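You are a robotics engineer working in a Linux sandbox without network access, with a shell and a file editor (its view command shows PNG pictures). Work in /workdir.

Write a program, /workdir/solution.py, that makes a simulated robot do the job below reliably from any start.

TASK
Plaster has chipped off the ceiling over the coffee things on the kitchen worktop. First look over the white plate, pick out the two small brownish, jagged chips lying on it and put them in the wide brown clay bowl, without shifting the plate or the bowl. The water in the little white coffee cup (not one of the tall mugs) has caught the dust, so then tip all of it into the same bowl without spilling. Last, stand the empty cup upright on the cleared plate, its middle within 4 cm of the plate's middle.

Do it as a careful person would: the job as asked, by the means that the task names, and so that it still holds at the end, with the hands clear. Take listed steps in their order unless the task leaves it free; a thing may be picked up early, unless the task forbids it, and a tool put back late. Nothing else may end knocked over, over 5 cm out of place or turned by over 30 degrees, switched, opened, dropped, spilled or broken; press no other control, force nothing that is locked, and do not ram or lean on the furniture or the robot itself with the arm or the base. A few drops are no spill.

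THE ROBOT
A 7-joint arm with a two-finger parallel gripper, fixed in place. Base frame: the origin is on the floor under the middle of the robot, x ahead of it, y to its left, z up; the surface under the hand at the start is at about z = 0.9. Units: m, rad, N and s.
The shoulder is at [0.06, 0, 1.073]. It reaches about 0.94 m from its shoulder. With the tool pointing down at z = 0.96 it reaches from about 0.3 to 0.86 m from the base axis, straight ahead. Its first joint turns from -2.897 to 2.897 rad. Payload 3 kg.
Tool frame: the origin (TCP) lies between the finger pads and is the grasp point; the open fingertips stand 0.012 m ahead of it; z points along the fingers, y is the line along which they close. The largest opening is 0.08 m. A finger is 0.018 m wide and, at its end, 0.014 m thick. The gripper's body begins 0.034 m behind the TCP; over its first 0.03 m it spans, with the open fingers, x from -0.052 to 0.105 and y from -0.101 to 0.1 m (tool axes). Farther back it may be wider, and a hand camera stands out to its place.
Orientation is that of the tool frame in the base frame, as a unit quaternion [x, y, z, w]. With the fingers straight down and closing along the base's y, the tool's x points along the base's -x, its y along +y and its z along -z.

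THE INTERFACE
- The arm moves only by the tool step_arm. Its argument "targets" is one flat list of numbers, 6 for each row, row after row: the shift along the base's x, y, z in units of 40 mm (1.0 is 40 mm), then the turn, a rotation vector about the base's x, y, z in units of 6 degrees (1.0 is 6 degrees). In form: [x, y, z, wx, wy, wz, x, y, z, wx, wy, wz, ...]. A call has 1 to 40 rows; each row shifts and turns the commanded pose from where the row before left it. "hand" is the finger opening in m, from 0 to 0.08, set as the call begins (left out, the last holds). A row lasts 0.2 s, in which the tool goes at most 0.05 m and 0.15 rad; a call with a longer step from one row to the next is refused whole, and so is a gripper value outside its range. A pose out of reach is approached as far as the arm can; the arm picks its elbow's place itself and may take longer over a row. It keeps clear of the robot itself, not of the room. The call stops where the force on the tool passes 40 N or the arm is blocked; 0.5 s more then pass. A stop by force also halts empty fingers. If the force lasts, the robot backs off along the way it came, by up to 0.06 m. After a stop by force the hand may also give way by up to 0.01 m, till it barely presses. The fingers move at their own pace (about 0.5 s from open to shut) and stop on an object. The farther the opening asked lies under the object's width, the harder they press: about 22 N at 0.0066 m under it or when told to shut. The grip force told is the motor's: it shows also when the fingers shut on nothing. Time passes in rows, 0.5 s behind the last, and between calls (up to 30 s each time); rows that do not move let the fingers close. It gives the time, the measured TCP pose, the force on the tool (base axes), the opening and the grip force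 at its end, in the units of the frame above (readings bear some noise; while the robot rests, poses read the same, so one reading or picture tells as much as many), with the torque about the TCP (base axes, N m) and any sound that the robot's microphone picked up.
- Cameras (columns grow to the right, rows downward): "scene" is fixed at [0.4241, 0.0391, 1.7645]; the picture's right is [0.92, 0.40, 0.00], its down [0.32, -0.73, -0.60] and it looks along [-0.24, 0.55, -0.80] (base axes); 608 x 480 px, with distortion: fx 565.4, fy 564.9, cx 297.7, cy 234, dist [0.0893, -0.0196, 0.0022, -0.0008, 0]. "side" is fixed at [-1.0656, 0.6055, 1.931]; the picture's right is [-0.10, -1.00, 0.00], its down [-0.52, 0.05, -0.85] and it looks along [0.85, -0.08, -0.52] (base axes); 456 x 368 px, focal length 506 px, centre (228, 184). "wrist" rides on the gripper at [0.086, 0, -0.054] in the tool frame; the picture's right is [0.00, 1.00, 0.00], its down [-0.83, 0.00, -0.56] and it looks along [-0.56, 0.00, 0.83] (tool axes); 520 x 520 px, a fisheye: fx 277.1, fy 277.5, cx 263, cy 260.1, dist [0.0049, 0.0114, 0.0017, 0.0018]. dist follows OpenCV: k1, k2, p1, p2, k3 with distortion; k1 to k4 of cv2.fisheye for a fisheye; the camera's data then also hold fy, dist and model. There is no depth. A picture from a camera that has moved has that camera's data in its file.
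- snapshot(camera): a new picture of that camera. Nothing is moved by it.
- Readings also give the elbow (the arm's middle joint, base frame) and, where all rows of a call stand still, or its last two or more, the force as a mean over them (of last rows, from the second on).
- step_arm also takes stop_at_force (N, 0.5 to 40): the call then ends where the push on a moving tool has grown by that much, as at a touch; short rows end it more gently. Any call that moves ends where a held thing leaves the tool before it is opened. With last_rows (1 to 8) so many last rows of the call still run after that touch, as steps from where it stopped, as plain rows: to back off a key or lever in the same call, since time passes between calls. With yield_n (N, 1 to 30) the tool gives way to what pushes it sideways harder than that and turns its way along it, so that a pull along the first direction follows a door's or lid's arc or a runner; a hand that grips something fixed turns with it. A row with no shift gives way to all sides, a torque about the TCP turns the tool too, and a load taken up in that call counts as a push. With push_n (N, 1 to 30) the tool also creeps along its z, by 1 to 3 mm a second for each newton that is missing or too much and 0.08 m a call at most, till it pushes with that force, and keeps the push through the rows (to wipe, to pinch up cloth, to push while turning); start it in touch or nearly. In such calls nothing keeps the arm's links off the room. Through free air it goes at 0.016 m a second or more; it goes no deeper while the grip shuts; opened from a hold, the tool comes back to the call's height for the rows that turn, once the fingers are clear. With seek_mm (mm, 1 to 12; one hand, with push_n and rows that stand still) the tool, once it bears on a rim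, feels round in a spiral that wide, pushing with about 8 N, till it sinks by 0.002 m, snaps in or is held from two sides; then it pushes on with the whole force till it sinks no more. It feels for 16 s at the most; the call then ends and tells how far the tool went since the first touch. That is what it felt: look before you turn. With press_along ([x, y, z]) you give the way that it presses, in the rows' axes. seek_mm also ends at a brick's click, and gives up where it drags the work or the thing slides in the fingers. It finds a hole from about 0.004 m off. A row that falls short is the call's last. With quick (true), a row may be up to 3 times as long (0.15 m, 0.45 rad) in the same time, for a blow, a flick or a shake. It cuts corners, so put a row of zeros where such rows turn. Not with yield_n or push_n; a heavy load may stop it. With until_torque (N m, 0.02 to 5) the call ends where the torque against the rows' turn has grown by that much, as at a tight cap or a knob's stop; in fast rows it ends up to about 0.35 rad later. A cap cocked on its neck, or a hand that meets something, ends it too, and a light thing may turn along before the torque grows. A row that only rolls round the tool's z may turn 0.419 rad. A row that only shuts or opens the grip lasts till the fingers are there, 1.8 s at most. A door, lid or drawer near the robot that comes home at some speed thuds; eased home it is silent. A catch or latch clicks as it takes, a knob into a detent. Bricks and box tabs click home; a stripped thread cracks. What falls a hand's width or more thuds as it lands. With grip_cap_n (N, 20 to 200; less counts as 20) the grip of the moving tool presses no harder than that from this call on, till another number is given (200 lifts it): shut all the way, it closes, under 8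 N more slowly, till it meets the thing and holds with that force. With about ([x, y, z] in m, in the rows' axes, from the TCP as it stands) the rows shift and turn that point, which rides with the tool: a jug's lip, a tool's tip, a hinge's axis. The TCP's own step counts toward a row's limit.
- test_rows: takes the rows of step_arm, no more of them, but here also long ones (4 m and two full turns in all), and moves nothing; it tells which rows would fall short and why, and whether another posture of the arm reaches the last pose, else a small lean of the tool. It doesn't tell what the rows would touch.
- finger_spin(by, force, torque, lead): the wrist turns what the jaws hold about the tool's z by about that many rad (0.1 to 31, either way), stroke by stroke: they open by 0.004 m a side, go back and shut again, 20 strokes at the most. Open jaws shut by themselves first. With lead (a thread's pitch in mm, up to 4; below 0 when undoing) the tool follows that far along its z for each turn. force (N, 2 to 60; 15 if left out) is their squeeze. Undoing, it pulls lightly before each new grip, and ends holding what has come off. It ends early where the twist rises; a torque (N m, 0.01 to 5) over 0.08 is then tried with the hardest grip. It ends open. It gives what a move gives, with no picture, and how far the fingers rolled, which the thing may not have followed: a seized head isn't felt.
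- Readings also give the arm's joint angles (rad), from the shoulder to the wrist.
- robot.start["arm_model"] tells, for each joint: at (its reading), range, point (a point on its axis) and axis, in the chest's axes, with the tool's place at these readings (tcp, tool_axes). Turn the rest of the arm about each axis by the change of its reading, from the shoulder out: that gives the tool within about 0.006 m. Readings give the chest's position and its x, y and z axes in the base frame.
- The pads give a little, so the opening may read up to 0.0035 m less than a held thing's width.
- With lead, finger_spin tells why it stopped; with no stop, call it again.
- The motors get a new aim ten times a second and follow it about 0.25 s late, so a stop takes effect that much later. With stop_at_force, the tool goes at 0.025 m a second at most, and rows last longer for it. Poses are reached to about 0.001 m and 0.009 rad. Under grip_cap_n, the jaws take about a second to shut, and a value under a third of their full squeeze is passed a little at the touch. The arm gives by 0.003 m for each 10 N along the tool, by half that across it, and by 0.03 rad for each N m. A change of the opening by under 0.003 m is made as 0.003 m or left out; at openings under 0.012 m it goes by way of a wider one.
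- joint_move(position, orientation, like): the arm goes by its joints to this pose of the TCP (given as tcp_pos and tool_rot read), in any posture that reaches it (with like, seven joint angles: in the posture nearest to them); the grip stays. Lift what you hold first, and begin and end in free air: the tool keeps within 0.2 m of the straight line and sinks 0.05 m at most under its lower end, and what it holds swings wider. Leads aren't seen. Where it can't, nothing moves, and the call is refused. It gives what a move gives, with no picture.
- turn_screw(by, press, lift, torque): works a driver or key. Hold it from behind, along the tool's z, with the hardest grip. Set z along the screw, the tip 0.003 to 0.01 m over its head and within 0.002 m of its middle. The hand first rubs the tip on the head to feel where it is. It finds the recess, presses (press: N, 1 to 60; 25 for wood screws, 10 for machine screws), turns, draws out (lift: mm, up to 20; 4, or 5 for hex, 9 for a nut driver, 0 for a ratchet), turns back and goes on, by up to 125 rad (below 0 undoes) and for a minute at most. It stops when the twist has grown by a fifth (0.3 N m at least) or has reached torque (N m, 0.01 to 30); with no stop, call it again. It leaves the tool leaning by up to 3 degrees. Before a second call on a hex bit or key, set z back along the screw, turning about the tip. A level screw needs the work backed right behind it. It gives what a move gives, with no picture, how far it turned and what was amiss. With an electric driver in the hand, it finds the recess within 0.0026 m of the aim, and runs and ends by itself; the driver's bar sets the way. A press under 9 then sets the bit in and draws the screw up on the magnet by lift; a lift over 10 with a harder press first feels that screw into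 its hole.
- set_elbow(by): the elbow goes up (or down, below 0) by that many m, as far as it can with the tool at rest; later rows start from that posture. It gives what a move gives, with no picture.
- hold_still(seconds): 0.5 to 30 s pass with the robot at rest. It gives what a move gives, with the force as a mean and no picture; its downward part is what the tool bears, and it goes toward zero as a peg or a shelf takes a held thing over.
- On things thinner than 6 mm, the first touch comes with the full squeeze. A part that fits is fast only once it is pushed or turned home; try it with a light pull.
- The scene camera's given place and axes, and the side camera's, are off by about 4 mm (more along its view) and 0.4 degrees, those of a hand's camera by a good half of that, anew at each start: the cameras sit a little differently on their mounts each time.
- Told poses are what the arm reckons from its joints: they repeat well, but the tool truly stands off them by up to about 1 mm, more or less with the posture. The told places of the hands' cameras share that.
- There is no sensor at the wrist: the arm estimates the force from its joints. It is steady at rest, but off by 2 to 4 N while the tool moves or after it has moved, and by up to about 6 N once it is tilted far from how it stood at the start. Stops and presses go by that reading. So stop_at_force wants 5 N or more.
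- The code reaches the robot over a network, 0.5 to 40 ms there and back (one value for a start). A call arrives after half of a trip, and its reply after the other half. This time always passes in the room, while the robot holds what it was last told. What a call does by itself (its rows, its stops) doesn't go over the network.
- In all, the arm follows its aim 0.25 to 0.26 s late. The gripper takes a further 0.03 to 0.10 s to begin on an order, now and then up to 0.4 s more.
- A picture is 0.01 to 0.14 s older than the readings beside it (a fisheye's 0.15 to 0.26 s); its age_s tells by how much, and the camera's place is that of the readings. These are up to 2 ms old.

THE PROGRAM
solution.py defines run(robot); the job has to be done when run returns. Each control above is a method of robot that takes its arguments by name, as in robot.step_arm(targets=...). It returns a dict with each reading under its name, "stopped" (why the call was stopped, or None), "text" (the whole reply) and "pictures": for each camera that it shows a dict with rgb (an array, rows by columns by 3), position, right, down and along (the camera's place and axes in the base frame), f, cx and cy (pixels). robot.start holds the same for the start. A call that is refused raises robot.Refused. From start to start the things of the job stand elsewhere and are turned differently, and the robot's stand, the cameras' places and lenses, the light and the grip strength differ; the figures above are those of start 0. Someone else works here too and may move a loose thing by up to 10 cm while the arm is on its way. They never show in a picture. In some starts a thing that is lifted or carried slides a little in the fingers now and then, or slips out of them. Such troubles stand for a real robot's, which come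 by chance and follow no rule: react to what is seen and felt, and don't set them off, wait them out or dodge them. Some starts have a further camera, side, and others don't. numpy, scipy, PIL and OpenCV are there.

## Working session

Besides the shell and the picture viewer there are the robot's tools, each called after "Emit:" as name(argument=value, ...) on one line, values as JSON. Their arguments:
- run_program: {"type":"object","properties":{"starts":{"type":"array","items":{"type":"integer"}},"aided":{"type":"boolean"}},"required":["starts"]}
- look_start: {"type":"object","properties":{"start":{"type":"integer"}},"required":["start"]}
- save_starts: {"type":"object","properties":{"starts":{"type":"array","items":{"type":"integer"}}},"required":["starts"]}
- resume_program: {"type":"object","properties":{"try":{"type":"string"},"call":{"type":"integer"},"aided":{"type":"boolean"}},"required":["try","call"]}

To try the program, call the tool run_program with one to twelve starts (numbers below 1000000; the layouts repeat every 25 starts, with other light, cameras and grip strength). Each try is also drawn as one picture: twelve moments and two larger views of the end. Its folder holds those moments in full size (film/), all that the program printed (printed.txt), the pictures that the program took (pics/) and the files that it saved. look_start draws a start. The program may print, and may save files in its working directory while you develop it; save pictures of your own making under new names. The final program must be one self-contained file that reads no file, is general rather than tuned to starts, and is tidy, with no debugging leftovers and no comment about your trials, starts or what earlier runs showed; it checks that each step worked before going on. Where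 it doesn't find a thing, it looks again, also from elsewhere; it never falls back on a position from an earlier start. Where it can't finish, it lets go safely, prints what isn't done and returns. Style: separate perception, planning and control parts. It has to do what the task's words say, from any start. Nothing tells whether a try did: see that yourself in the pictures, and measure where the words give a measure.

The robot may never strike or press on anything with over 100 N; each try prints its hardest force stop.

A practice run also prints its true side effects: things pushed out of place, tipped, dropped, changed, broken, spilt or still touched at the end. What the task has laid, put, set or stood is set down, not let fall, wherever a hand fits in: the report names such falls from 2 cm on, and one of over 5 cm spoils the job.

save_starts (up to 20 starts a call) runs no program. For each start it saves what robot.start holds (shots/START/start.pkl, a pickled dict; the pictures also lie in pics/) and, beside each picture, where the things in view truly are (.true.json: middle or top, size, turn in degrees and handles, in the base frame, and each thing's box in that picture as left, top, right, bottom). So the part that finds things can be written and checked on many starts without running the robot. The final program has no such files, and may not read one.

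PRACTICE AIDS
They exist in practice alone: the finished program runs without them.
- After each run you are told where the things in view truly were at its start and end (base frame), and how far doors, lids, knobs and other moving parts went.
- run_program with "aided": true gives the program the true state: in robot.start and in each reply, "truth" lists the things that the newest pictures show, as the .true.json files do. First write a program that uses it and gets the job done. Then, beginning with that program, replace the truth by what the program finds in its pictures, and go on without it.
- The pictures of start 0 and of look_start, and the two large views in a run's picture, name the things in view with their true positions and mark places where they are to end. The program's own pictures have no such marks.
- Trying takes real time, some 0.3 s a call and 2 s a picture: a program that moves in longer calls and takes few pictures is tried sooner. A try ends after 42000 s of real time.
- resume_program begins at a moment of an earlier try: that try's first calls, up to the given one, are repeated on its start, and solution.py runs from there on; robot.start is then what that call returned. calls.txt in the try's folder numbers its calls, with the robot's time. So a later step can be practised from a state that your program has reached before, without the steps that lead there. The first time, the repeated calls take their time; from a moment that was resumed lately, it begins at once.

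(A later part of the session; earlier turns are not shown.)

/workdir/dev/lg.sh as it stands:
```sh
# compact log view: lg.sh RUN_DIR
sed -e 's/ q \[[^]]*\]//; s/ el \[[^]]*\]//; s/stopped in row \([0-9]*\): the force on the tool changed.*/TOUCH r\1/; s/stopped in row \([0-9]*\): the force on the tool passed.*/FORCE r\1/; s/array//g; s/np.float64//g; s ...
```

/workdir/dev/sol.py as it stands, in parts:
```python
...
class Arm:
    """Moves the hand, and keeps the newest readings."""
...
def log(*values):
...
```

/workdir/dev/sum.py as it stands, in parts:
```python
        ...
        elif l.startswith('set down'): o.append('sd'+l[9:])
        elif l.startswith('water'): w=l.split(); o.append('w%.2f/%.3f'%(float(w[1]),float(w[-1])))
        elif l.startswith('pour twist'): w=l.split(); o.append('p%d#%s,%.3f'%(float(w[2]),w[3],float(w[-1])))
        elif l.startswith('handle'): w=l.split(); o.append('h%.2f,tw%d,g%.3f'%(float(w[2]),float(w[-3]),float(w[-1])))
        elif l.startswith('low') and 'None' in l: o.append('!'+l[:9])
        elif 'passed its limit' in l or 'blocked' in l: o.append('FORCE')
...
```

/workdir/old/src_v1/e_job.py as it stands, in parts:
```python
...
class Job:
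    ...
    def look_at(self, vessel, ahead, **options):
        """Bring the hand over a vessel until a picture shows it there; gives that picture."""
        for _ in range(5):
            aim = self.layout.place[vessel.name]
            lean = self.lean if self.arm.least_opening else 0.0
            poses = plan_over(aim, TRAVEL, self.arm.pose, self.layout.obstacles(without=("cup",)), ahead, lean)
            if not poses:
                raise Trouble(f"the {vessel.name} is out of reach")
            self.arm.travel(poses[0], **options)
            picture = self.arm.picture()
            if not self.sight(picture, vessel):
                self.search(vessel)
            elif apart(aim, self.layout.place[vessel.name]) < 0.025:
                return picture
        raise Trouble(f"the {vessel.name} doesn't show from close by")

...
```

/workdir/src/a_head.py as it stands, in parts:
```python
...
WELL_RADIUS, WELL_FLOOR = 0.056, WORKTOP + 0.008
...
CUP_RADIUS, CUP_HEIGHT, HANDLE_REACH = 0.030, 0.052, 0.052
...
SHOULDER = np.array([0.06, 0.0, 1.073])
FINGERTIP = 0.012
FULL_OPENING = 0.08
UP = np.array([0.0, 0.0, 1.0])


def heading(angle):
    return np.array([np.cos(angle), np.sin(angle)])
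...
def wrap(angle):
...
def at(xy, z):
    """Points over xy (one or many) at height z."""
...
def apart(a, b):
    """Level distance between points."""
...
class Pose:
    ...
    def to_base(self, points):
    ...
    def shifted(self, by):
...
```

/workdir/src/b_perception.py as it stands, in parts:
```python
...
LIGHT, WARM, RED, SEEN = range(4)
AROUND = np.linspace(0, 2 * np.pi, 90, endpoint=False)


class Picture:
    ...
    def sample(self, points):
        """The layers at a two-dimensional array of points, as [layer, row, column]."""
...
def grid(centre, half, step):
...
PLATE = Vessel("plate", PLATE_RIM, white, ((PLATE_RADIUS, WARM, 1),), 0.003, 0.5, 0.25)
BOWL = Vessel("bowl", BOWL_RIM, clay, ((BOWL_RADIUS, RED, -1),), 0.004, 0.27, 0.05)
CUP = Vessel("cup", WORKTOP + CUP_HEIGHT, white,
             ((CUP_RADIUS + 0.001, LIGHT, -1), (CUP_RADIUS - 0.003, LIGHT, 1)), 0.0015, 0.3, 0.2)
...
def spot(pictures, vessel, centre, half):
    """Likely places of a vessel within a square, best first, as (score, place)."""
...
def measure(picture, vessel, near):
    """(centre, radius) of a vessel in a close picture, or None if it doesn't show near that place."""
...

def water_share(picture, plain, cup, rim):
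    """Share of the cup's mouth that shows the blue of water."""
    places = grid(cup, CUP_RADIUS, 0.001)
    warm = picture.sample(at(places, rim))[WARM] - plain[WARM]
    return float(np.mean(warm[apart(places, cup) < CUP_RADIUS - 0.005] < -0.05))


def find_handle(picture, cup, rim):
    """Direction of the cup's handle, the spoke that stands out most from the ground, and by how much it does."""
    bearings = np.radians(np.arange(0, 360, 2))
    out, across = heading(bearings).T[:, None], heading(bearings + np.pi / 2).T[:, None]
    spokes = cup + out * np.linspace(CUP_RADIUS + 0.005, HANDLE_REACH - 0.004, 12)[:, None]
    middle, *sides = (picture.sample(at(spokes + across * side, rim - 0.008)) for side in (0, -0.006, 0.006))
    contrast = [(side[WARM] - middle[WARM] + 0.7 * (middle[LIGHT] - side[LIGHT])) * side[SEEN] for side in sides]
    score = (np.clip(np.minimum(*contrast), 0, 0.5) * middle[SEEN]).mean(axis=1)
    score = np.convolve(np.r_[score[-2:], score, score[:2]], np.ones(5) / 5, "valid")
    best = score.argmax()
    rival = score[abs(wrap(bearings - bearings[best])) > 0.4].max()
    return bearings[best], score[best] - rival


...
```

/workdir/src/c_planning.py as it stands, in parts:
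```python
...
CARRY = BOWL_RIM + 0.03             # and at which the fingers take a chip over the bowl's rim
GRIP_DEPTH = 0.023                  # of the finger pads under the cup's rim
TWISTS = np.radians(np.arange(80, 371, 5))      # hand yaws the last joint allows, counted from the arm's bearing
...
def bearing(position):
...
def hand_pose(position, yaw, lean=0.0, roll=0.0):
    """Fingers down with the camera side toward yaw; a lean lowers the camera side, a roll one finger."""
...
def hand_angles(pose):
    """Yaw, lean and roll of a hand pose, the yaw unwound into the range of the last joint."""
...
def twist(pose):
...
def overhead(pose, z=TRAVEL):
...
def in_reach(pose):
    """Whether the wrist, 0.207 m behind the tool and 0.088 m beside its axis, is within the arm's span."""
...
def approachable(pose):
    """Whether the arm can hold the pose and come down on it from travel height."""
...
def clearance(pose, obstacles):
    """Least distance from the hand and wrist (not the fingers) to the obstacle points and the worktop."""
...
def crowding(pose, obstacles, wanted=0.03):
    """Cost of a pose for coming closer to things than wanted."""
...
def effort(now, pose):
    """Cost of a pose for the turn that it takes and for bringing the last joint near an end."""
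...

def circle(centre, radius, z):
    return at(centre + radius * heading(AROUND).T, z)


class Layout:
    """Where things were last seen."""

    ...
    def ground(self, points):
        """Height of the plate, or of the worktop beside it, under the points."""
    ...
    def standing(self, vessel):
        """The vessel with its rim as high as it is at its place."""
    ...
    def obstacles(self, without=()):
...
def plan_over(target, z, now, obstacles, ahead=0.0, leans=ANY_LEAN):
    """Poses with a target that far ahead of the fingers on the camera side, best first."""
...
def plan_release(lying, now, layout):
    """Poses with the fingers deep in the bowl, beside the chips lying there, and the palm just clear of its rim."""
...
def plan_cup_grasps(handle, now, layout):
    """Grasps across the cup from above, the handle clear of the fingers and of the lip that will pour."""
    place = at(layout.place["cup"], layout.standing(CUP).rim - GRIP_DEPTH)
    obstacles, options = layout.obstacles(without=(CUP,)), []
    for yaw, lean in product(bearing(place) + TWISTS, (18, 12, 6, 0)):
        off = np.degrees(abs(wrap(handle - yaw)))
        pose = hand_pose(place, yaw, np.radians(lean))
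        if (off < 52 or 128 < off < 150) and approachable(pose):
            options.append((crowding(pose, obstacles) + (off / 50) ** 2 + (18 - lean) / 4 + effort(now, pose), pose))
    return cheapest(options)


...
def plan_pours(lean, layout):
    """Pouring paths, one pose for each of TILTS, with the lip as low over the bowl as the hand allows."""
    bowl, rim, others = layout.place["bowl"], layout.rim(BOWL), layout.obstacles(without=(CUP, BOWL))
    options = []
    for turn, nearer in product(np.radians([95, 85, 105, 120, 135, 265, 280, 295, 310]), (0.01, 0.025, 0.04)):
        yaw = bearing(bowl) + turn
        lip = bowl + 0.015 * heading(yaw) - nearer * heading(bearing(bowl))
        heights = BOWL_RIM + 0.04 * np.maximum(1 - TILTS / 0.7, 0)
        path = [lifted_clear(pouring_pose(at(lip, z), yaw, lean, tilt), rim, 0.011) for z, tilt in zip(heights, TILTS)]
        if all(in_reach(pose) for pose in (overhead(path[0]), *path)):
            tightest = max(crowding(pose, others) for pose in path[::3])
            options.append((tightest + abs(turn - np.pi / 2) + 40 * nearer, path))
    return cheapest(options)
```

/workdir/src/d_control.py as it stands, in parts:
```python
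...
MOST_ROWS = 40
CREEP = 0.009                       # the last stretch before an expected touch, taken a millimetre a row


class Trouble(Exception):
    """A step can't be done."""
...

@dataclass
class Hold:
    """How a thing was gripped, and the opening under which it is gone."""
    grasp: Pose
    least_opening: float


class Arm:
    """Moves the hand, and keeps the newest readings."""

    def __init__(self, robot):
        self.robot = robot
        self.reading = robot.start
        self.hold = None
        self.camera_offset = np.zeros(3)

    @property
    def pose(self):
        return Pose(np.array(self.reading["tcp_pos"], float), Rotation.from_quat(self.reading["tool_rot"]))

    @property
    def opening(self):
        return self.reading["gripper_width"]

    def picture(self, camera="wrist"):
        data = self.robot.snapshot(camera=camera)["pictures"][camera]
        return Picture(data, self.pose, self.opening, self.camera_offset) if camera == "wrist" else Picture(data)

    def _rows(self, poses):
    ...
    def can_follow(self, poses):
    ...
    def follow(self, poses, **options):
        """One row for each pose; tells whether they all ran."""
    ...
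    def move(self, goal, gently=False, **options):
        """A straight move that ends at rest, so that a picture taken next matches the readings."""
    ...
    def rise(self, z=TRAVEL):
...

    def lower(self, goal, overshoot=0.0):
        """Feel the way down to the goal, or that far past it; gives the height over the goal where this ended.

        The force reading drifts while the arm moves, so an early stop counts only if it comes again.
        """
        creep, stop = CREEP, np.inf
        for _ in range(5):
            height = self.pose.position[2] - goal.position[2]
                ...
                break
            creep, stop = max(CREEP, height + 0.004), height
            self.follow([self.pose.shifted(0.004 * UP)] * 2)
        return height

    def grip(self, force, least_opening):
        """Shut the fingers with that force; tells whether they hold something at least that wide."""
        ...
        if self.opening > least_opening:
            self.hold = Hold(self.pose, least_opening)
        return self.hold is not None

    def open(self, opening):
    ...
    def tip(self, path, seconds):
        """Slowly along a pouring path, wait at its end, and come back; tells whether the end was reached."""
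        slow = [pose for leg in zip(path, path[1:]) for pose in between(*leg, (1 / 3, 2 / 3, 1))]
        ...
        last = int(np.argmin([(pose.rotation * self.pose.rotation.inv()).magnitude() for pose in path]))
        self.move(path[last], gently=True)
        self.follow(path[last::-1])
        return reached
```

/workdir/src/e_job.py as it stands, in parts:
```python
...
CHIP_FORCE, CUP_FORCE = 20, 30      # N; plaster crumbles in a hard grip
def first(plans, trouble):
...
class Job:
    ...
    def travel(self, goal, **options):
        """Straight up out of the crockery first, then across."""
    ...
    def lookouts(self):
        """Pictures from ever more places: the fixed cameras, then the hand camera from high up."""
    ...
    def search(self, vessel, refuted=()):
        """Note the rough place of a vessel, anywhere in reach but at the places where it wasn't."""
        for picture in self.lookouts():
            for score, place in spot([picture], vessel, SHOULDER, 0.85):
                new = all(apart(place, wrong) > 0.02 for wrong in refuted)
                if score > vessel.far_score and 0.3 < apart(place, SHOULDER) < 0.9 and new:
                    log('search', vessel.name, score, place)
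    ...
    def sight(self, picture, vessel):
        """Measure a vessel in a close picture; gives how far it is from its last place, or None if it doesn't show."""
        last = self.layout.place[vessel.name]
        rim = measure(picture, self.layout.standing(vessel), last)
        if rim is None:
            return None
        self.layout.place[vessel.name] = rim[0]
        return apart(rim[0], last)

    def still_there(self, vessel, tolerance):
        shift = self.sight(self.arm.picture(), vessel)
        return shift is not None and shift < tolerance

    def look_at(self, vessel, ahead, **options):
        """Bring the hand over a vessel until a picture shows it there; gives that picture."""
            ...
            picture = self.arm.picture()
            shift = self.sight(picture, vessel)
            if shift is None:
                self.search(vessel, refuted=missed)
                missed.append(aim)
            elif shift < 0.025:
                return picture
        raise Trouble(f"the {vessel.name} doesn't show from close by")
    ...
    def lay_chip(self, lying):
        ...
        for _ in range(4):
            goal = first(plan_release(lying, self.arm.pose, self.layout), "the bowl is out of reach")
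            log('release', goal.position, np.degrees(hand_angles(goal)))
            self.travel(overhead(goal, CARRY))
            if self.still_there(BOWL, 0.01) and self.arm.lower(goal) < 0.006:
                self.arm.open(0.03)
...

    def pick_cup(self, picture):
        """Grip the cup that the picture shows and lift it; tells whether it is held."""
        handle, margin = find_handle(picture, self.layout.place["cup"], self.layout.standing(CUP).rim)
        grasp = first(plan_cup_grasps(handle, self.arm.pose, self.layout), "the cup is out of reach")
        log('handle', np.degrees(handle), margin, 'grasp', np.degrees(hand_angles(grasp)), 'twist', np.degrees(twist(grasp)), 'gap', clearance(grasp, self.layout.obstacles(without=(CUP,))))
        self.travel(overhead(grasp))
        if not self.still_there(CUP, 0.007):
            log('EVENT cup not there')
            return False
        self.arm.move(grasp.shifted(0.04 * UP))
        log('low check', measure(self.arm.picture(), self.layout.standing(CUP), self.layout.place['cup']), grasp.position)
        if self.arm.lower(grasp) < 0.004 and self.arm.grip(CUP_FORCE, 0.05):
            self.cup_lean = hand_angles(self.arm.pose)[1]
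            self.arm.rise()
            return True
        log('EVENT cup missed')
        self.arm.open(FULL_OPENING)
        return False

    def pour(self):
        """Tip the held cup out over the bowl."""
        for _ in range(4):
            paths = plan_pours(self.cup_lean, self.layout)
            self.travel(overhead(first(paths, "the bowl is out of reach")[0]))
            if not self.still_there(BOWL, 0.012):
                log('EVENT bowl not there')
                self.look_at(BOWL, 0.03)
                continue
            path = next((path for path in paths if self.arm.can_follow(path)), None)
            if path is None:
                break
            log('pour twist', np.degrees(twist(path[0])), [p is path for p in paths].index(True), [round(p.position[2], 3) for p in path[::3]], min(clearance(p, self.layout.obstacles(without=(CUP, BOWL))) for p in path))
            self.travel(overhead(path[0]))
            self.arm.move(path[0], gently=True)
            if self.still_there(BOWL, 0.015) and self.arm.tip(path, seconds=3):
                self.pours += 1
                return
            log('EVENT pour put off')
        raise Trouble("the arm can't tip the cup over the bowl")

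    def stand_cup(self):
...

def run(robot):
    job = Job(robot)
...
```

```bash
cd /workdir; python3 - <<'E'
import re
def sub(f,a,b):
    s=open(f).read(); assert s.count(a)==1,(f,a,s.count(a)); open(f,'w').write(s.replace(a,b))
A,B,C,D,J=['src/'+n for n in ('a_head.py','b_perception.py','c_planning.py','d_control.py','e_job.py')]
sub(C,'''def circle(centre, radius, z):
    return at(centre + radius * heading(AROUND).T, z)


''','')
sub(B,'''AROUND = np.linspace(0, 2 * np.pi, 90, endpoint=False)
''','')
sub(A,'''UP = np.array([0.0, 0.0, 1.0])
''','''
UP = np.array([0.0, 0.0, 1.0])
AROUND = np.linspace(0, 2 * np.pi, 90, endpoint=False)
''')
sub(A,'''@dataclass
class Pose:''','''def circle(centre, radius, z):
    return at(centre + radius * heading(AROUND).T, z)


@dataclass
class Pose:''')
s=open(B).read(); i=s.index('def water_share'); j=s.index('def find_handle')
open(B,'w').write(s[:i]+'''def shows_water(picture, cup, rim):
    """Whether the inside of the cup is bluer at the bottom than just under the rim."""
    bottom = picture.sample(at(grid(cup, 0.012, 0.001), rim - 0.04))
    wall = picture.sample(circle(cup, CUP_RADIUS - 0.004, rim - 0.009)[None])
    tint = np.median(bottom, axis=(1, 2)) - np.median(wall, axis=(1, 2))
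    log('tint', round(tint[WARM] + 2 * tint[RED], 3))
    return tint[WARM] + 2 * tint[RED] < -0.06


'''+s[j:])
sub(B,'''    """Direction of the cup's handle, the spoke that stands out most from the ground, and by how much it does."""''','''    """Direction of the cup's handle: the spoke that stands out most from the ground on both its sides."""''')
sub(B,'''    best = score.argmax()
    rival = score[abs(wrap(bearings - bearings[best])) > 0.4].max()
    return bearings[best], score[best] - rival
''','''    log('spoke', round(score.max(), 2), round(score[abs(wrap(bearings - bearings[score.argmax()])) > 0.4].max(), 2))
    return bearings[score.argmax()]
''')
sub(C,'GRIP_DEPTH = 0.023                  # of the finger pads under the cup\'s rim','GRIP_DEPTH = 0.022                  # of the finger pads under the cup\'s rim: as deep as the palm allows')
sub(C,'''    for yaw, lean in product(bearing(place) + TWISTS, (18, 12, 6, 0)):
        off = np.degrees(abs(wrap(handle - yaw)))
        pose = hand_pose(place, yaw, np.radians(lean))
        if (off < 52 or 128 < off < 150) and approachable(pose):
            options.append((crowding(pose, obstacles) + (off / 50) ** 2 + (18 - lean) / 4 + effort(now, pose), pose))
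''','''    for yaw, lean in product(bearing(place) + TWISTS, (12, 6, 0)):
        off = np.degrees(abs(wrap(handle - yaw)))
        pose = hand_pose(place, yaw, np.radians(lean))
        if (off < 52 or 128 < off < 150) and approachable(pose):
            tips = pose.to_base(list(product((-0.012, 0.012), (-0.057, 0.057), (FINGERTIP,))))
            snag = (tips[:, 2] < layout.ground(tips) + 0.004).any()
            misfit = (off / 50) ** 2 + (12 - lean) / 4 + 8 * snag
            options.append((misfit + crowding(pose, obstacles, 0.025) + effort(now, pose), pose))
''')
sub(C,'''        if all(in_reach(pose) for pose in (overhead(path[0]), *path)):''','''        if all(in_reach(pose) and in_reach(overhead(pose)) for pose in path):''')
sub(D,'''    """How a thing was gripped, and the opening under which it is gone."""
    grasp: Pose
    least_opening: float
''','''    """Where a thing was gripped, the opening then, and the opening under which it is gone."""
    grasp: Pose
    opening: float
    least_opening: float
''')
sub(D,'''    def picture(self, camera="wrist"):''','''    @property
    def has_slid(self):
        """Whether the fingers bear on another part of the held thing than they gripped."""
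        return abs(self.opening - self.hold.opening) > 0.001

    def picture(self, camera="wrist"):''')
sub(D,'Hold(self.pose, least_opening)','Hold(self.pose, self.opening, least_opening)')
sub(D,'''    def lower(self, goal, overshoot=0.0):
        """Feel the way down to the goal, or that far past it; gives the height over the goal where this ended.

        The force reading drifts while the arm moves, so an early stop counts only if it comes again.
        """
        creep, stop = CREEP, np.inf
''','''    def lower(self, goal, overshoot=0.0, creep=0.009):
        """Feel the way down to the goal, or that far past it; gives the height over the goal where this ended.

        From the creep height on it goes a millimetre a row. The force reading drifts while the arm moves,
        so an early stop counts only if it comes again.
        """
        stop = np.inf
''')
sub(D,'creep, stop = max(CREEP, height + 0.004), height','creep, stop = max(creep, height + 0.004), height')
sub(D,'''CREEP = 0.009                       # the last stretch before an expected touch, taken a millimetre a row
''','')
sub(D,'''        """Slowly along a pouring path, wait at its end, and come back; tells whether the end was reached."""''','''        """Slowly along a pouring path, wait at its end, and come back higher up; tells whether the end was reached."""''')
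sub(D,'''        self.move(path[last], gently=True)
        self.follow(path[last::-1])
''','''        back = [overhead(pose) for pose in path[last::-1]]
        self.move(back[0], gently=True)
        self.follow(back)
        self.move(back[-1], gently=True)
''')
s=open(J).read(); i=s.index('    def pick_cup'); j=s.index('def run(robot)')
open(J,'w').write(s[:i]+'''    def pick_cup(self, picture):
        """Grip the cup that the picture shows and lift it; tells whether it is held."""
        handle = find_handle(picture, self.layout.place["cup"], self.layout.standing(CUP).rim)
        grasp = first(plan_cup_grasps(handle, self.arm.pose, self.layout), "the cup is out of reach")
        log('handle', np.degrees(handle), 'grasp', np.degrees(hand_angles(grasp)), 'twist', np.degrees(twist(grasp)), 'gap', clearance(grasp, self.layout.obstacles(without=(CUP,))))
        for pose in (overhead(grasp), grasp.shifted(0.05 * UP)):
            self.travel(pose)
            if not self.still_there(CUP, 0.005, grasp.position):
                log('EVENT cup not there')
                return False
        if self.arm.lower(grasp) < 0.004 and self.arm.grip(CUP_FORCE, 0.05):
            self.cup_lean = hand_angles(self.arm.pose)[1]
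            self.arm.rise()
            return True
        log('EVENT cup missed')
        self.arm.open(FULL_OPENING)
        return False

    def pour(self, fussy):
        """Tip the held cup out over the bowl. If fussy, give up on a grip that has slid; tells whether it poured."""
        for _ in range(4):
            paths = plan_pours(self.cup_lean, self.layout)
            bowl = self.layout.place["bowl"]
            if fussy and self.arm.has_slid:
                log('EVENT cup slid')
                return False
            self.travel(overhead(first(paths, "the bowl is out of reach")[0]))
            if not self.still_there(BOWL, 0.012, bowl):
                log('EVENT bowl not there')
                self.look_at(BOWL, 0.03)
                continue
            path = first([path for path in paths if self.arm.can_follow(path)], "the arm can't tip the cup over the bowl")
            log('pour twist', np.degrees(twist(path[0])), [p is path for p in paths].index(True), min(clearance(p, self.layout.obstacles(without=(CUP, BOWL))) for p in path))
            self.travel(overhead(path[0]))
            self.arm.move(path[0], gently=True)
            if fussy and self.arm.has_slid:
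                log('EVENT cup slid')
                return False
            if self.still_there(BOWL, 0.015, bowl) and self.arm.tip(path, seconds=3):
                self.pours += 1
                return True
            log('EVENT pour put off')
        raise Trouble("the arm can't tip the cup over the bowl")

    def set_down(self, goal):
        """Feel the held thing down at the goal, though it may hang lower by now, and let go."""
        height = self.arm.lower(goal, overshoot=0.012, creep=0.028)
        log('set down', round(height * 1000, 1))
        self.arm.open(FULL_OPENING if self.has_cup else 0.03)

    def put_back(self):
        grasp = self.arm.hold.grasp
        self.travel(overhead(grasp))
        self.set_down(grasp)

    def stand_cup(self):
        """Set the held cup down in the middle of the plate."""
        for _ in range(4):
            self.look_at(PLATE, 0.04)
            poses = plan_over(self.layout.place["plate"], WELL_FLOOR + CUP_HEIGHT - GRIP_DEPTH, self.arm.pose,
                              self.layout.obstacles(without=(CUP,)), leans=(self.cup_lean,))
            goal = first(poses, "the plate is out of reach")
            self.travel(overhead(goal))
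            self.arm.move(goal.shifted(0.05 * UP), gently=True)
            if self.still_there(PLATE, 0.012, goal.position):
                self.layout.place["cup"] = goal.position[:2]
                self.set_down(goal)
                return
            log('EVENT plate not there')
        raise Trouble("the plate doesn't stay in place")

    def empty_cup(self):
        """Handle the cup until it is seen standing empty on the plate."""
        for attempt in range(8):
            self.cup_lean = None
            picture = self.look_at(CUP, 0.05, hand=FULL_OPENING)
            cup = self.layout.place["cup"]
            wet = shows_water(picture, cup, self.layout.standing(CUP).rim) or self.pours == 0
            log('water', wet, 'off plate', apart(cup, self.layout.place["plate"]))
            if not wet and apart(cup, self.layout.place["plate"]) < 0.025:
                return
            if wet and self.pours >= 3:
                raise Trouble("the cup still seems to hold water")
            try:
                if not self.pick_cup(picture):
                    continue
                if not wet or self.pour(fussy=attempt < 4):
                    self.stand_cup()
                else:
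                    self.put_back()
            except Slipped:
                print("The cup slipped out of the fingers" + (", and water may be spilt." if wet else "."))
                log('EVENT cup slipped')
                self.layout.place["cup"] = self.arm.pose.position[:2]
                self.arm.open(FULL_OPENING)
        raise Trouble("the cup doesn't come to stand empty on the plate")

    # Finishing

    def withdraw(self):
        """Put back what is still held, and take the hand away."""
        if self.arm.hold:
            self.put_back()
        self.arm.rise()


'''+s[j:])
sub(J,'''        """Measure a vessel in a close picture; gives how far it is from its last place, or None if it doesn't show."""
        last = self.layout.place[vessel.name]
        rim = measure(picture, self.layout.standing(vessel), last)
        if rim is None:
            return None
        self.layout.place[vessel.name] = rim[0]
        return apart(rim[0], last)

    def still_there(self, vessel, tolerance):
        shift = self.sight(self.arm.picture(), vessel)
        return shift is not None and shift < tolerance
''','''        """Note the exact place of a vessel from a close picture; tells whether it shows."""
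        rim = measure(picture, self.layout.standing(vessel), self.layout.place[vessel.name])
        if rim is not None:
            self.layout.place[vessel.name] = rim[0]
        return rim is not None

    def still_there(self, vessel, tolerance, place):
        return self.sight(self.arm.picture(), vessel) and apart(self.layout.place[vessel.name], place) < tolerance
''')
sub(J,'''            shift = self.sight(picture, vessel)
            if shift is None:
                self.search(vessel, refuted=missed)
                missed.append(aim)
            elif shift < 0.025:
''','''            if not self.sight(picture, vessel):
                self.search(vessel, refuted=missed)
                missed.append(aim)
            elif apart(self.layout.place[vessel.name], aim) < 0.025:
''')
sub(J,'''            goal = first(plan_release(lying, self.arm.pose, self.layout), "the bowl is out of reach")
''','''            bowl = self.layout.place["bowl"]
            goal = first(plan_release(lying, self.arm.pose, self.layout), "the bowl is out of reach")
''')
sub(J,'self.still_there(BOWL, 0.01) and','self.still_there(BOWL, 0.01, bowl) and')
sub(J,'''        """Note the rough place of a vessel, anywhere in reach but at the places where it wasn't."""
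        for picture in self.lookouts():
            for score, place in spot([picture], vessel, SHOULDER, 0.85):
                new = all(apart(place, wrong) > 0.02 for wrong in refuted)
''','''        """Note the rough place of a vessel: anywhere in reach, but not on other things or where it wasn't."""
        for picture in self.lookouts():
            for score, place in spot([picture], vessel, SHOULDER, 0.85):
                new = all(apart(place, wrong) > 0.02 for wrong in (*refuted, *self.layout.others))
''')
E
sh dev/build.sh; cd dev; python3 t6.py | cut -c1-120 | sed 's/rel z.*cup/cup/' | awk 'NR==1||NR==9||NR==5||NR==25'; sed -i "s/o.append('w%.2f\/%.3f'%(float(w\[1\]),float(w\[-1\])))/o.append('%s\/%.3f'%(w[1][0],float(w[-1])))/; s/o.append('h%.2f,tw%d,g%.3f'%(float(w\[2\]),float(w\[-3\]),float(w\[-1\])))/o.append('tw%d,g%.3f'%(float(w[-3]),float(w[-1])))/" sum.py; python3 - <<'E'
s=open('sum.py').read()
s=s.replace("        elif l.startswith('low')","        elif l.startswith('tint'): o.append('w'+l[5:])\n        elif l.startswith('spoke'): o.append('h'+l[6:].replace(' ','/'))\n        elif l.startswith('low')")
open('sum.py','w').write(s)
E
```

```text
0 cup tw 320 lean 12 gap 0.015 pours [91, 81, 101, 91] 1 0.8s
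4 cup tw 100 lean 12 gap 0.027 pours [132, 91, 81, 101] 1 0.8s
8 cup tw 345 lean 0 gap 0.025 pours [91, 81, 101, 91] 1 1.4s
24 cup tw 115 lean 12 gap 0.027 pours [82, 91, 82, 283] 1 0.8s
```

```bash
cd /workdir; cat > dev/ed.py <<'E'
def sub(f,a,b):
    s=open(f).read(); assert s.count(a)==1,(f,a,s.count(a)); open(f,'w').write(s.replace(a,b))
A,B,C,D,J=['/workdir/src/'+n for n in ('a_head.py','b_perception.py','c_planning.py','d_control.py','e_job.py')]
E
cd dev; python3 - <<'E'
from ed import *
sub(J,'''        for pose in (overhead(grasp), grasp.shifted(0.05 * UP)):
            self.travel(pose)
            if not self.still_there(CUP, 0.005, grasp.position):
                log('EVENT cup not there')
                return False
''','''        self.travel(overhead(grasp))
        self.arm.move(grasp.shifted(0.05 * UP))
        if not self.still_there(CUP, 0.005, grasp.position):
            log('EVENT cup not there')
            return False
''')
E
cd ..; sh dev/build.sh; cp dev/sol.py solution.py; python3 -m pyflakes dev/sol.py 2>&1 | head
```

```text
python3.13: No module named pyflakes
```

Emit:
run_program(starts=[404,407,508])

```text
start 404: the program ran to its end; ended at 165 s after 115 calls; force stops 0; side effects: none; picture: runs/026_start404/film.png
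truly, at the start (base frame, m): plaster flake middle [0.229, 0.461, 0.91], turned 0.0 degrees; clay bowl middle [0.486, 0.443, 0.931], turned -83.0 degrees; plaster flake middle [0.29, 0.5, 0.91], turned 1.0 degrees; coffee cup middle [0.077, 0.473, 0.926], turned 135.0 degrees; side plate middle [0.26, 0.48, 0.908], turned 0.0 degrees
truly, at the end (base frame, m): clay bowl middle [0.486, 0.443, 0.931], turned -83.0 degrees; coffee cup middle [0.255, 0.49, 0.934], turned 130.0 degrees; side plate middle [0.26, 0.481, 0.908], turned 0.0 degrees; oven timer dial middle [0.506, 0.23, 0.785], turned to -0.0 degrees (shut 0.0, open 270.0); crock lid middle [0.505, 0.78, 1.086], turned 0.0 degrees; storage crock middle [0.505, 0.78, 0.985], turned 0.0 degrees; mug middle [0.396, 0.758, 0.947], turned 10.0 degrees; jug lid middle [0.68, 0.81, 1.043], turned 0.0 degrees; patterned jug middle [0.665, 0.805, 0.962], turned -160.0 degrees
truly, parts that move: oven timer dial turns from 0 (shut) to 270 (open) degrees: -0 at the start, -0 to -0 on the way, -0 at the end

start 407: the program ran to its end; ended at 204 s after 127 calls; force stops 0; side effects: none; picture: runs/026_start407/film.png
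truly, at the start (base frame, m): plaster flake middle [0.179, 0.511, 0.91], turned 0.0 degrees; clay bowl middle [0.429, 0.469, 0.931], turned 81.0 degrees; plaster flake middle [0.24, 0.55, 0.91], turned 1.0 degrees; coffee cup middle [0.042, 0.416, 0.926], turned 18.0 degrees; side plate middle [0.21, 0.53, 0.908], turned 0.0 degrees
truly, at the end (base frame, m): clay bowl middle [0.429, 0.469, 0.931], turned 81.0 degrees; plaster flake middle [0.437, 0.458, 0.908], turned 46.0 degrees; coffee cup middle [0.201, 0.53, 0.934], turned -172.0 degrees; side plate middle [0.21, 0.531, 0.908], turned 0.0 degrees; oven timer dial middle [0.456, 0.28, 0.785], turned to -0.0 degrees (shut 0.0, open 270.0); crock lid middle [0.455, 0.83, 1.086], turned 0.0 degrees; mug middle [0.346, 0.808, 0.947], turned 10.0 degrees; storage crock middle [0.455, 0.83, 0.985], turned 0.0 degrees; jug lid middle [0.63, 0.86, 1.043], turned 0.0 degrees; patterned jug middle [0.615, 0.855, 0.962], turned -160.0 degrees
truly, parts that move: programme dial turns from 0 (shut) to 300 (open) degrees: 0 at the start, 0 to 0 on the way, 0 at the end; spin speed dial turns from 0 (shut) to 120 (open) degrees: 60 at the start, 60 to 60 on the way, 60 at the end; oven timer dial turns from 0 (shut) to 270 (open) degrees: -0 at the start, -0 to -0 on the way, -0 at the end; soap drawer slides from 0 (shut) to 160 (open) mm: 0 at the start, 0 to 0 on the way, 0 at the end

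start 508: the program ran to its end; ended at 166 s after 104 calls; force stops 0; side effects: none; picture: runs/026_start508/film.png
truly, at the start (base frame, m): plaster flake middle [0.229, 0.561, 0.91], turned 0.0 degrees; clay bowl middle [0.545, 0.536, 0.931], turned -106.0 degrees; plaster flake middle [0.29, 0.6, 0.91], turned 1.0 degrees; coffee cup middle [0.177, 0.76, 0.926], turned 108.0 degrees; side plate middle [0.26, 0.58, 0.908], turned 0.0 degrees
truly, at the end (base frame, m): clay bowl middle [0.545, 0.536, 0.931], turned -106.0 degrees; coffee cup middle [0.254, 0.587, 0.934], turned 133.0 degrees; side plate middle [0.26, 0.58, 0.908], turned 0.0 degrees; oven timer dial middle [0.506, 0.33, 0.785], turned to -0.0 degrees (shut 0.0, open 270.0); crock lid middle [0.505, 0.88, 1.086], turned 0.0 degrees; storage crock middle [0.505, 0.88, 0.985], turned 0.0 degrees; mug middle [0.396, 0.858, 0.947], turned 10.0 degrees; jug lid middle [0.68, 0.91, 1.043], turned 0.0 degrees; patterned jug middle [0.665, 0.905, 0.962], turned -160.0 degrees
truly, parts that move: oven timer dial turns from 0 (shut) to 270 (open) degrees: -0 at the start, -0 to -0 on the way, -0 at the end
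```

```bash
cd /workdir; python3 dev/sum.py 026; for s in 404 407 508; do echo; sh dev/lg.sh runs/026_start$s | sed -n '/^handle/,$p' | grep -v '^measure' | sed 's/err \[[^]]*\] //' | cut -c1-110 | awk '/rows/{printf "%s:%s ", $5, $(11); next} {print}' | tr -d ']'; done
```

```text
404 t0.6 t1.1 w-0.119 T/0.178 h0.29/0.05 tw100,g0.027 p90#0,0.011 sd-0.8 w0.02 F/0.001
407 t0.4 t0.5 w-0.093 T/0.214 h0.3/0.04 tw280,g0.027 **cup slid** sd23.5 w-0.119 T/0.223 h0.39/0.07 tw280,g0.027 p80#0,0.011 sd0.5 w0.021 F/0.001
508 t1.0 t0.8 w-0.138 T/0.188 h0.3/0.04 tw80,g0.022 p91#0,0.011 sd-0.6 w-0.007 F/0.002

handle 136.0 grasp [187.1121  12.      -0.     twist 100.0 gap 0.0272
1.0297:0.0799 0.9806:0.0799 0.9291:0.0799 0.9291:0.0578 1.0302:0.0578 1.0305:0.0578 pour twist 90.7306 0 0.0110
1.0302:0.0578 0.9789:0.0578 0.9801:0.0578 1.0926:0.0578 tipped 
1.0932:0.0578 1.0295:0.0578 1.0304:0.0578 1.0302:0.0578 1.0294:0.0576 0.9886:0.0576 0.9372:0.0576 set down -0.8
0.9372:0.0797 1.0297:0.0797 1.0301:0.0797 tint 0.02
water False off plate 0.0008
1.0305:0.0797 bowl 

handle 18.0 grasp [373.9236  12.      -0.     twist 280.0 gap 0.0272
1.03:0.0799 0.9796:0.0799 0.9305:0.0799 0.9303:0.0563 1.0299:0.0582 EVENT cup slid
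1.0307:0.0582 0.954:0.0582 0.9581:0.0582 0.9538:0.0582 set down 23.5
0.9539:0.08 1.03:0.08 1.0297:0.08 tint -0.119
water True off plate 0.2232
spoke 0.39 0.07
handle 12.0000 grasp [375.3998  12.      -0.     twist 280.0 gap 0.0272
1.0302:0.08 0.9796:0.08 0.9305:0.08 0.9305:0.0556 1.0299:0.0556 1.0293:0.0556 1.0292:0.0556 pour twist 80.6526 0 0.0114
1.0301:0.0556 0.9795:0.0556 0.9793:0.0556 1.095:0.0556 tipped 
1.0952:0.0556 1.0304:0.0556 1.0299:0.0556 1.0297:0.0556 1.0294:0.0556 0.9886:0.0556 0.9385:0.0556 set down 0.5
0.9385:0.0796 1.0304:0.0796 1.0293:0.0796 tint 0.021
water False off plate 0.0012
1.0299:0.0796 bowl 

handle 110.0 grasp [160.8701  12.      -0.     twist 80.0000 gap 0.0215
1.0303:0.0796 0.9799:0.0796 0.9306:0.0796 0.9297:0.058 1.0298:0.058 1.03:0.058 pour twist 91.3765 0 0.0110
1.0296:0.058 0.9793:0.058 0.9801:0.058 1.0961:0.058 tipped 
1.0969:0.058 1.029:0.058 1.0305:0.058 1.0299:0.058 1.0298:0.058 0.9884:0.058 0.9374:0.0578 set down -0.6
0.9374:0.0797 1.03:0.0797 1.0301:0.0797 tint -0.007
water False off plate 0.0020
1.0303:0.0797 bowl 
```

View /workdir/runs/026_start508/film.png

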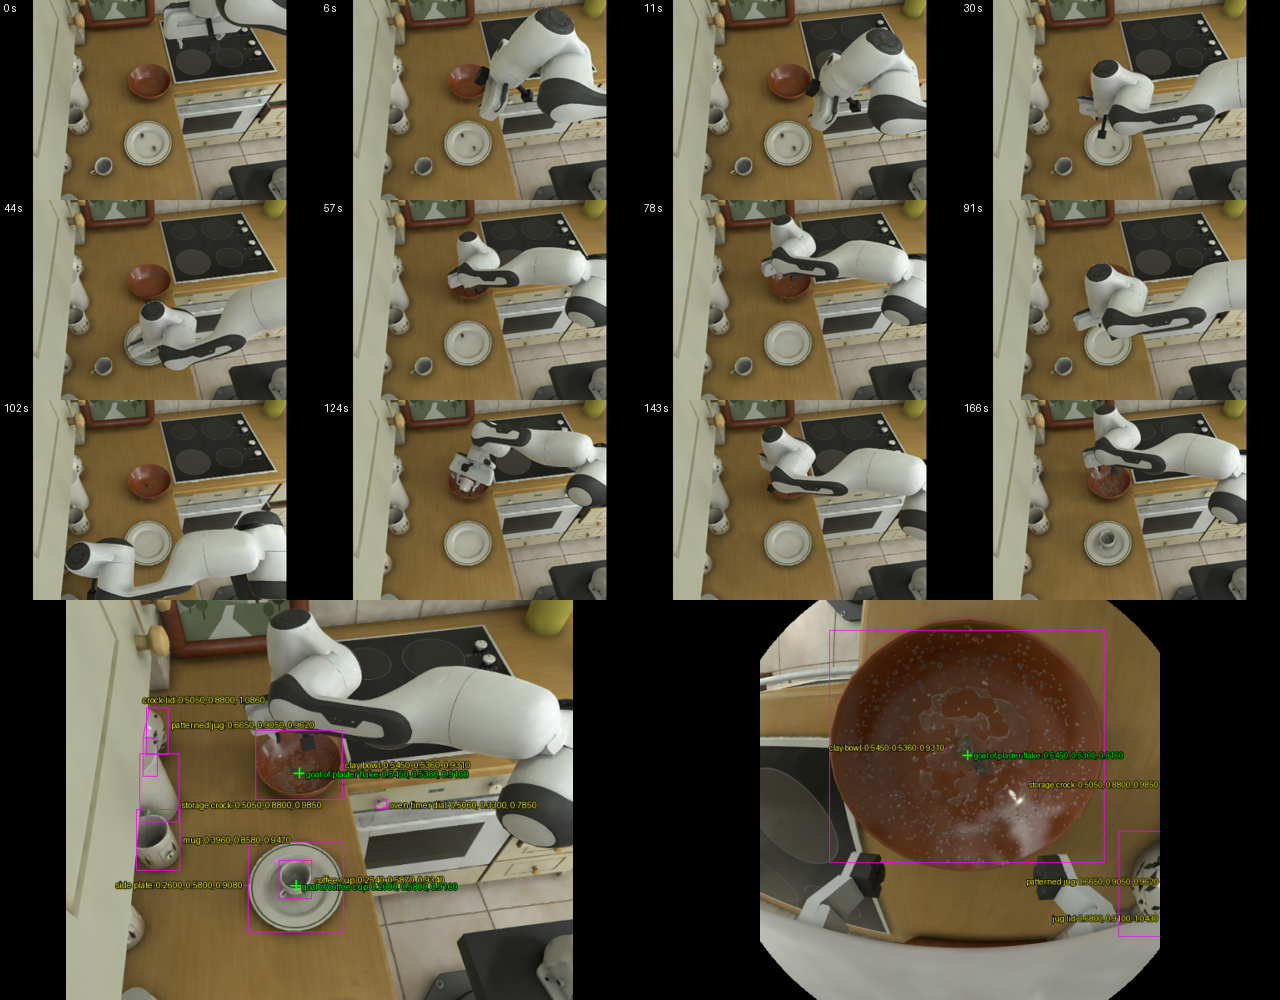

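```bash
cd /workdir/dev; cat > bowls.py <<'E'
import sys,glob,cv2,numpy as np
ds=[d for a in sys.argv[1:] for d in sorted(glob.glob('../runs/%s*'%a))]
ims=[]
for d in ds:
    f=sorted(glob.glob(d+'/pics/*wrist.png'))[-1]; im=cv2.resize(cv2.imread(f)[0:400,60:460],(400,400)); cv2.putText(im,d.split('/')[-1],(5,390),0,.6,(255,255,255),1); ims.append(im)
while len(ims)%3: ims.append(np.zeros_like(ims[0]))
cv2.imwrite('../v/a.png',np.vstack([np.hstack(ims[i:i+3]) for i in range(0,len(ims),3)]))
E
python3 bowls.py 026 018_start408 018_start409 018_start413
```

```text
(no output)
```

View /workdir/v/a.png

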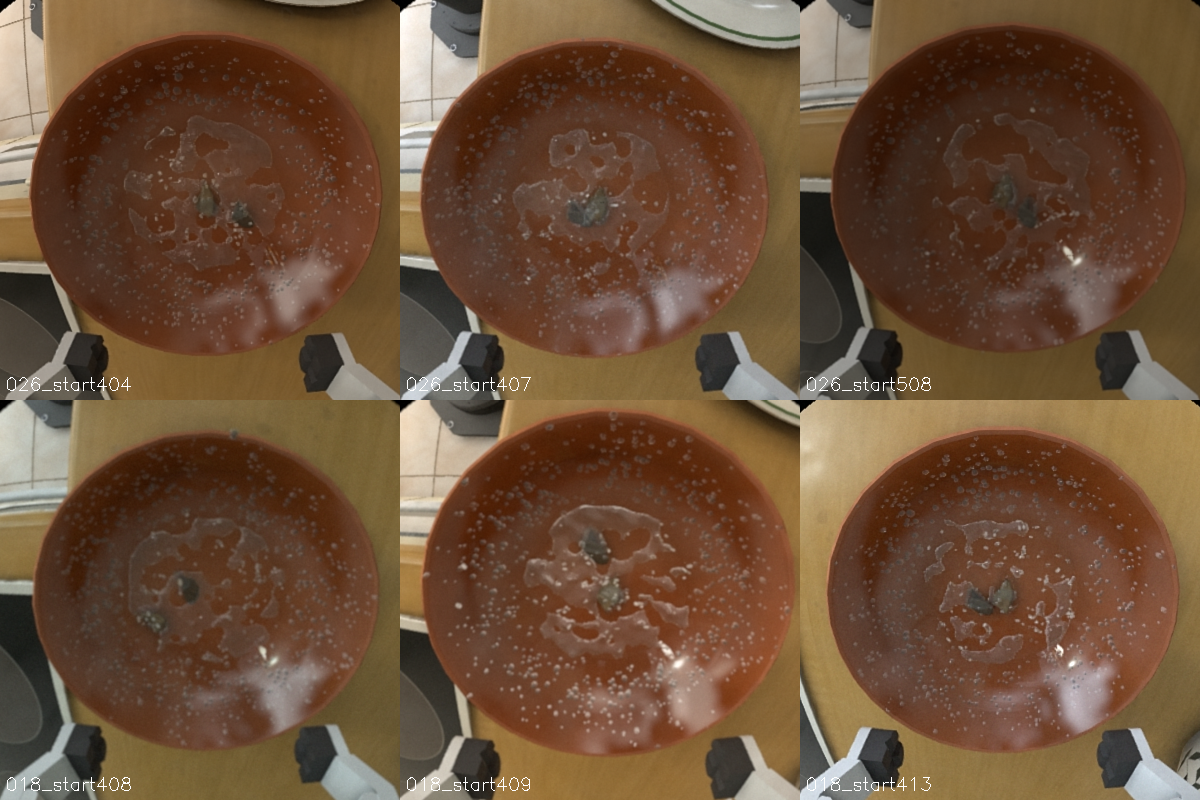

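```bash
cd /workdir; sed -n '24,30p;38,44p' runs/018_start412/calls.txt | cut -c1-150; sh dev/lg.sh runs/018_start412 | grep -A6 '^chip' | cut -c1-150; for d in runs/018_start4* runs/026*; do echo -n "${d#*start} "; grep -A2 '^touch' $d/log.txt | grep rows | sed 's/.*F \[[^,]*,[^,]*, \([^]]*\)\] w \([0-9.]*\) \([0-9.]*\).*/\2\/\3\/\1/' | tr '\n' ' '; echo; done
cat > dev/p10.py <<'E'

def run(robot):
    arm = Arm(robot); out = []
    st = lambda tag: out.append(f"{tag} t{arm.reading['time']:.1f} z{arm.pose.position[2]:.4f} w{arm.opening:.4f} g{arm.reading['gripper_force']} fz{arm.reading['contact_force'][2]}")
    st('0')
    exec(VARIANT)
    st('shut')
    arm.follow([arm.pose.shifted(0.004 * k * UP) for k in (1, 2, 3, 4)]); st('up')
    print(VARIANT, '|', '; '.join(out))
E
cat > dev/pv.sh <<'E'
cd /workdir; (cat dev/sol.py; echo "VARIANT = '''$1'''"; cat dev/p10.py) > solution.py
E
sh dev/pv.sh 'arm.grip(20,0)'
```

```text
24 39.5 s step_arm
25 39.5 s snapshot
26 43.8 s step_arm
27 45.8 s step_arm
28 47.7 s step_arm
29 50.6 s step_arm
30 50.7 s snapshot
38 64.3 s step_arm
39 65.9 s step_arm
40 65.9 s snapshot
41 70.2 s step_arm
42 72.1 s step_arm
43 74.1 s step_arm
44 76.6 s step_arm
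chip [0.1814 0.5085] twist 120.0375 angles [196.572  -0.125   0.075] open 0.0240 z 0.9201 gap 0.0339
  rows 5 [0.1816, 0.508, 1.0303] err [-0.   0.2  0.3] F [0.1, -0.3, -1.7] w 0.0242 0.1 
  rows 5 [0.1816, 0.5082, 0.9593] err [-0.   0.4 -0.8] F [0.7, -0.3, 0.5] w 0.0242 0.1 
  rows 20 [0.1818, 0.5076, 0.921] err [ 0.2 -0.2  4.9] F [-0.7, -0.4, 1.0] w 0.0242 0.8 TOUCH r19
touch 0.9
  rows 6 [0.1818, 0.5076, 0.9211] err [0.  0.  0.1] F [-0.8, 0.1, 0.5] w 0.0062 21.4 
  rows 7 [0.1817, 0.5075, 0.991] err [-0.1 -0.1 -0. ] F [-0.3, 0.8, -1.8] w 0.0062 21.2 
--
chip [0.2433 0.549 ] twist 125.0034 angles [196.5403  -0.      -0.    ] open 0.0218 z 0.92 gap 0.0340
  rows 3 [0.243, 0.5495, 1.0296] err [-0.3  0.5 -0.4] F [1.1, -0.6, -1.7] w 0.022 0.0 
  rows 5 [0.2432, 0.5484, 0.96] err [-0.1 -0.6 -0. ] F [0.1, 1.0, -0.5] w 0.022 0.1 
  rows 20 [0.2434, 0.55, 0.921] err [0.1 1.  5. ] F [-0.8, 0.6, 0.0] w 0.022 0.1 TOUCH r19
touch 1.0
  rows 6 [0.2435, 0.5499, 0.9207] err [ 0.1 -0.1 -0.3] F [0.4, 1.3, 0.3] w 0.0077 20.7 
  rows 7 [0.243, 0.5496, 0.991] err [-0.5 -0.3 -0. ] F [0.3, 2.4, -1.6] w 0.0077 21.2 
401 0.0147/17.8/1.3 0.0147/18.2/1.3 0.0042/21.1/10.0 0.0042/21.3/1.9 
402 0.0144/19.7/0.9 0.0144/20.4/1.0 0.0/32.6/6.8 0.0186/19.4/0.6 0.0186/18.9/0.9 0.0049/22.1/2.5 0.0049/21.8/-1.0 
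403 0.0148/19.0/1.7 0.0148/19.3/-0.9 0.0111/17.6/4.7 0.0033/21.9/-0.5 
404 0.0146/20.5/-1.8 0.0146/20.7/-0.1 0.0043/21.0/1.7 0.0043/21.2/-2.3 
406 0.0144/17.0/2.4 0.0144/17.5/1.2 0.0037/21.9/0.8 0.0037/22.4/0.6 
407 0.015/16.8/1.2 0.015/16.5/-1.0 0.0019/17.1/-0.3 0.0046/17.2/-0.2 0.0046/17.2/-0.4 
408 0.0146/20.8/1.9 0.0146/21.2/-0.5 0.0153/17.2/0.0 0.0153/16.8/-0.9 
409 0.0149/17.2/-0.6 0.0149/17.5/-1.2 0.0044/21.6/0.5 0.0044/21.6/-1.1 
410 0.0146/18.9/1.8 0.0146/19.2/0.6 0.0134/18.4/2.1 0.0134/18.3/-1.1 
411 0.0147/18.9/0.9 0.0147/19.1/-0.1 0.0042/19.9/8.5 0.004/19.7/0.4 
412 0.0062/21.4/0.5 0.0062/21.2/-1.8 0.0077/20.7/0.3 0.0077/21.2/-1.6 
413 0.0146/16.5/0.0 0.0146/17.2/-2.4 0.0072/23.2/9.7 0.0038/21.7/-1.5 
404 0.0146/20.6/-1.4 0.0146/21.3/-2.2 0.0034/20.6/10.6 0.0034/20.8/-2.7 
407 0.0149/16.6/1.0 0.0149/16.3/-1.8 0.005/16.1/6.0 0.0046/15.2/0.9 
508 0.0149/16.3/0.9 0.0149/16.7/-1.1 0.0131/18.3/1.2 0.0131/18.5/-0.9 
```

Emit:
resume_program(try="018_start412", call=41)

```text
start 412: the program ran to its end; ended at 74 s after 2 calls; force stops 0; side effects: flake broken; bit~0/6 is still touched; picture: runs/027_start412/film.png
truly, at the start (base frame, m): plaster flake middle [0.179, 0.511, 0.91], turned 0.0 degrees; clay bowl middle [0.458, 0.619, 0.931], turned -104.0 degrees; plaster flake middle [0.24, 0.55, 0.91], turned 1.0 degrees; coffee cup middle [0.025, 0.545, 0.926], turned -49.0 degrees; side plate middle [0.21, 0.53, 0.908], turned 0.0 degrees
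truly, at the end (base frame, m): clay bowl middle [0.458, 0.619, 0.931], turned -104.0 degrees; plaster flake middle [13.901, 7.999, -59.997], turned 26.0 degrees; coffee cup middle [0.025, 0.545, 0.926], turned -49.0 degrees; side plate middle [0.21, 0.53, 0.908], turned 0.0 degrees; mug middle [0.346, 0.808, 0.947], turned 10.0 degrees; mug middle [0.175, 0.881, 0.947], turned 80.0 degrees; cream pot middle [0.025, 0.815, 0.933], turned 0.0 degrees; storage crock middle [0.455, 0.83, 0.985], turned 0.0 degrees; mug middle [0.275, 0.899, 0.947], turned -20.0 degrees; oven timer dial middle [0.456, 0.28, 0.785], turned to -0.0 degrees (shut 0.0, open 270.0); crock lid middle [0.455, 0.83, 1.086], turned 0.0 degrees; mug middle [0.069, 0.903, 0.947], turned 170.0 degrees; cleaning cloth middle [-0.14, 0.579, 0.905], its own corners [[-0.184, 0.525, 0.903], [-0.179, 0.523, 0.905], [-0.177, 0.524, 0.906], [-0.182, 0.527, 0.909]], 27% lying open
truly, parts that move: oven timer dial turns from 0 (shut) to 270 (open) degrees: -0 at the start, -0 to -0 on the way, -0 at the end
arm.grip(20,0) | 0 t70.2 z0.9209 w0.0220 g0.0 fz0.0; shut t72.1 z0.9206 w0.0077 g21.8 fz0.2; up t73.5 z0.9366 w0.0077 g21.2 fz-0.6
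```

```bash
cd /workdir; sh dev/pv.sh 'for w in (0.0185,0.015,0.012): arm.follow([arm.pose]*2,hand=w,grip_cap_n=20); st(str(w))
arm.grip(20,0)'
```

```text
(no output)
```

Emit:
resume_program(try="018_start412", call=41)

```text
start 412: the program ran to its end; ended at 81 s after 5 calls; force stops 0; side effects: flake is still touched; picture: runs/028_start412/film.png
truly, at the start (base frame, m): plaster flake middle [0.179, 0.511, 0.91], turned 0.0 degrees; clay bowl middle [0.458, 0.619, 0.931], turned -104.0 degrees; plaster flake middle [0.24, 0.55, 0.91], turned 1.0 degrees; coffee cup middle [0.025, 0.545, 0.926], turned -49.0 degrees; side plate middle [0.21, 0.53, 0.908], turned 0.0 degrees
truly, at the end (base frame, m): clay bowl middle [0.458, 0.619, 0.931], turned -104.0 degrees; plaster flake middle [0.24, 0.549, 0.924], turned 31.0 degrees; coffee cup middle [0.025, 0.545, 0.926], turned -49.0 degrees; side plate middle [0.21, 0.53, 0.908], turned 0.0 degrees; mug middle [0.346, 0.808, 0.947], turned 10.0 degrees; mug middle [0.175, 0.881, 0.947], turned 80.0 degrees; cream pot middle [0.025, 0.815, 0.933], turned 0.0 degrees; storage crock middle [0.455, 0.83, 0.985], turned 0.0 degrees; mug middle [0.275, 0.899, 0.947], turned -20.0 degrees; oven timer dial middle [0.456, 0.28, 0.785], turned to -0.0 degrees (shut 0.0, open 270.0); crock lid middle [0.455, 0.83, 1.086], turned 0.0 degrees; mug middle [0.069, 0.903, 0.947], turned 170.0 degrees; cleaning cloth middle [-0.14, 0.579, 0.905], its own corners [[-0.184, 0.525, 0.903], [-0.179, 0.523, 0.905], [-0.177, 0.524, 0.906], [-0.182, 0.527, 0.909]], 27% lying open
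truly, parts that move: oven timer dial turns from 0 (shut) to 270 (open) degrees: -0 at the start, -0 to -0 on the way, -0 at the end
for w in (0.0185,0.015,0.012): arm.follow([arm.pose]*2,hand=w,grip_cap_n=20); st(str(w))
arm.grip(20,0) | 0 t70.2 z0.9209 w0.0220 g0.0 fz0.0; 0.0185 t71.1 z0.9208 w0.0180 g0.2 fz0.0; 0.015 t72.1 z0.9208 w0.0152 g0.0 fz-0.2; 0.012 t77.8 z0.9212 w0.0132 g2.5 fz1.0; shut t79.8 z0.9255 w0.0059 g13.6 fz11.3; up t81.1 z0.9364 w0.0046 g21.0 fz-1.8
```

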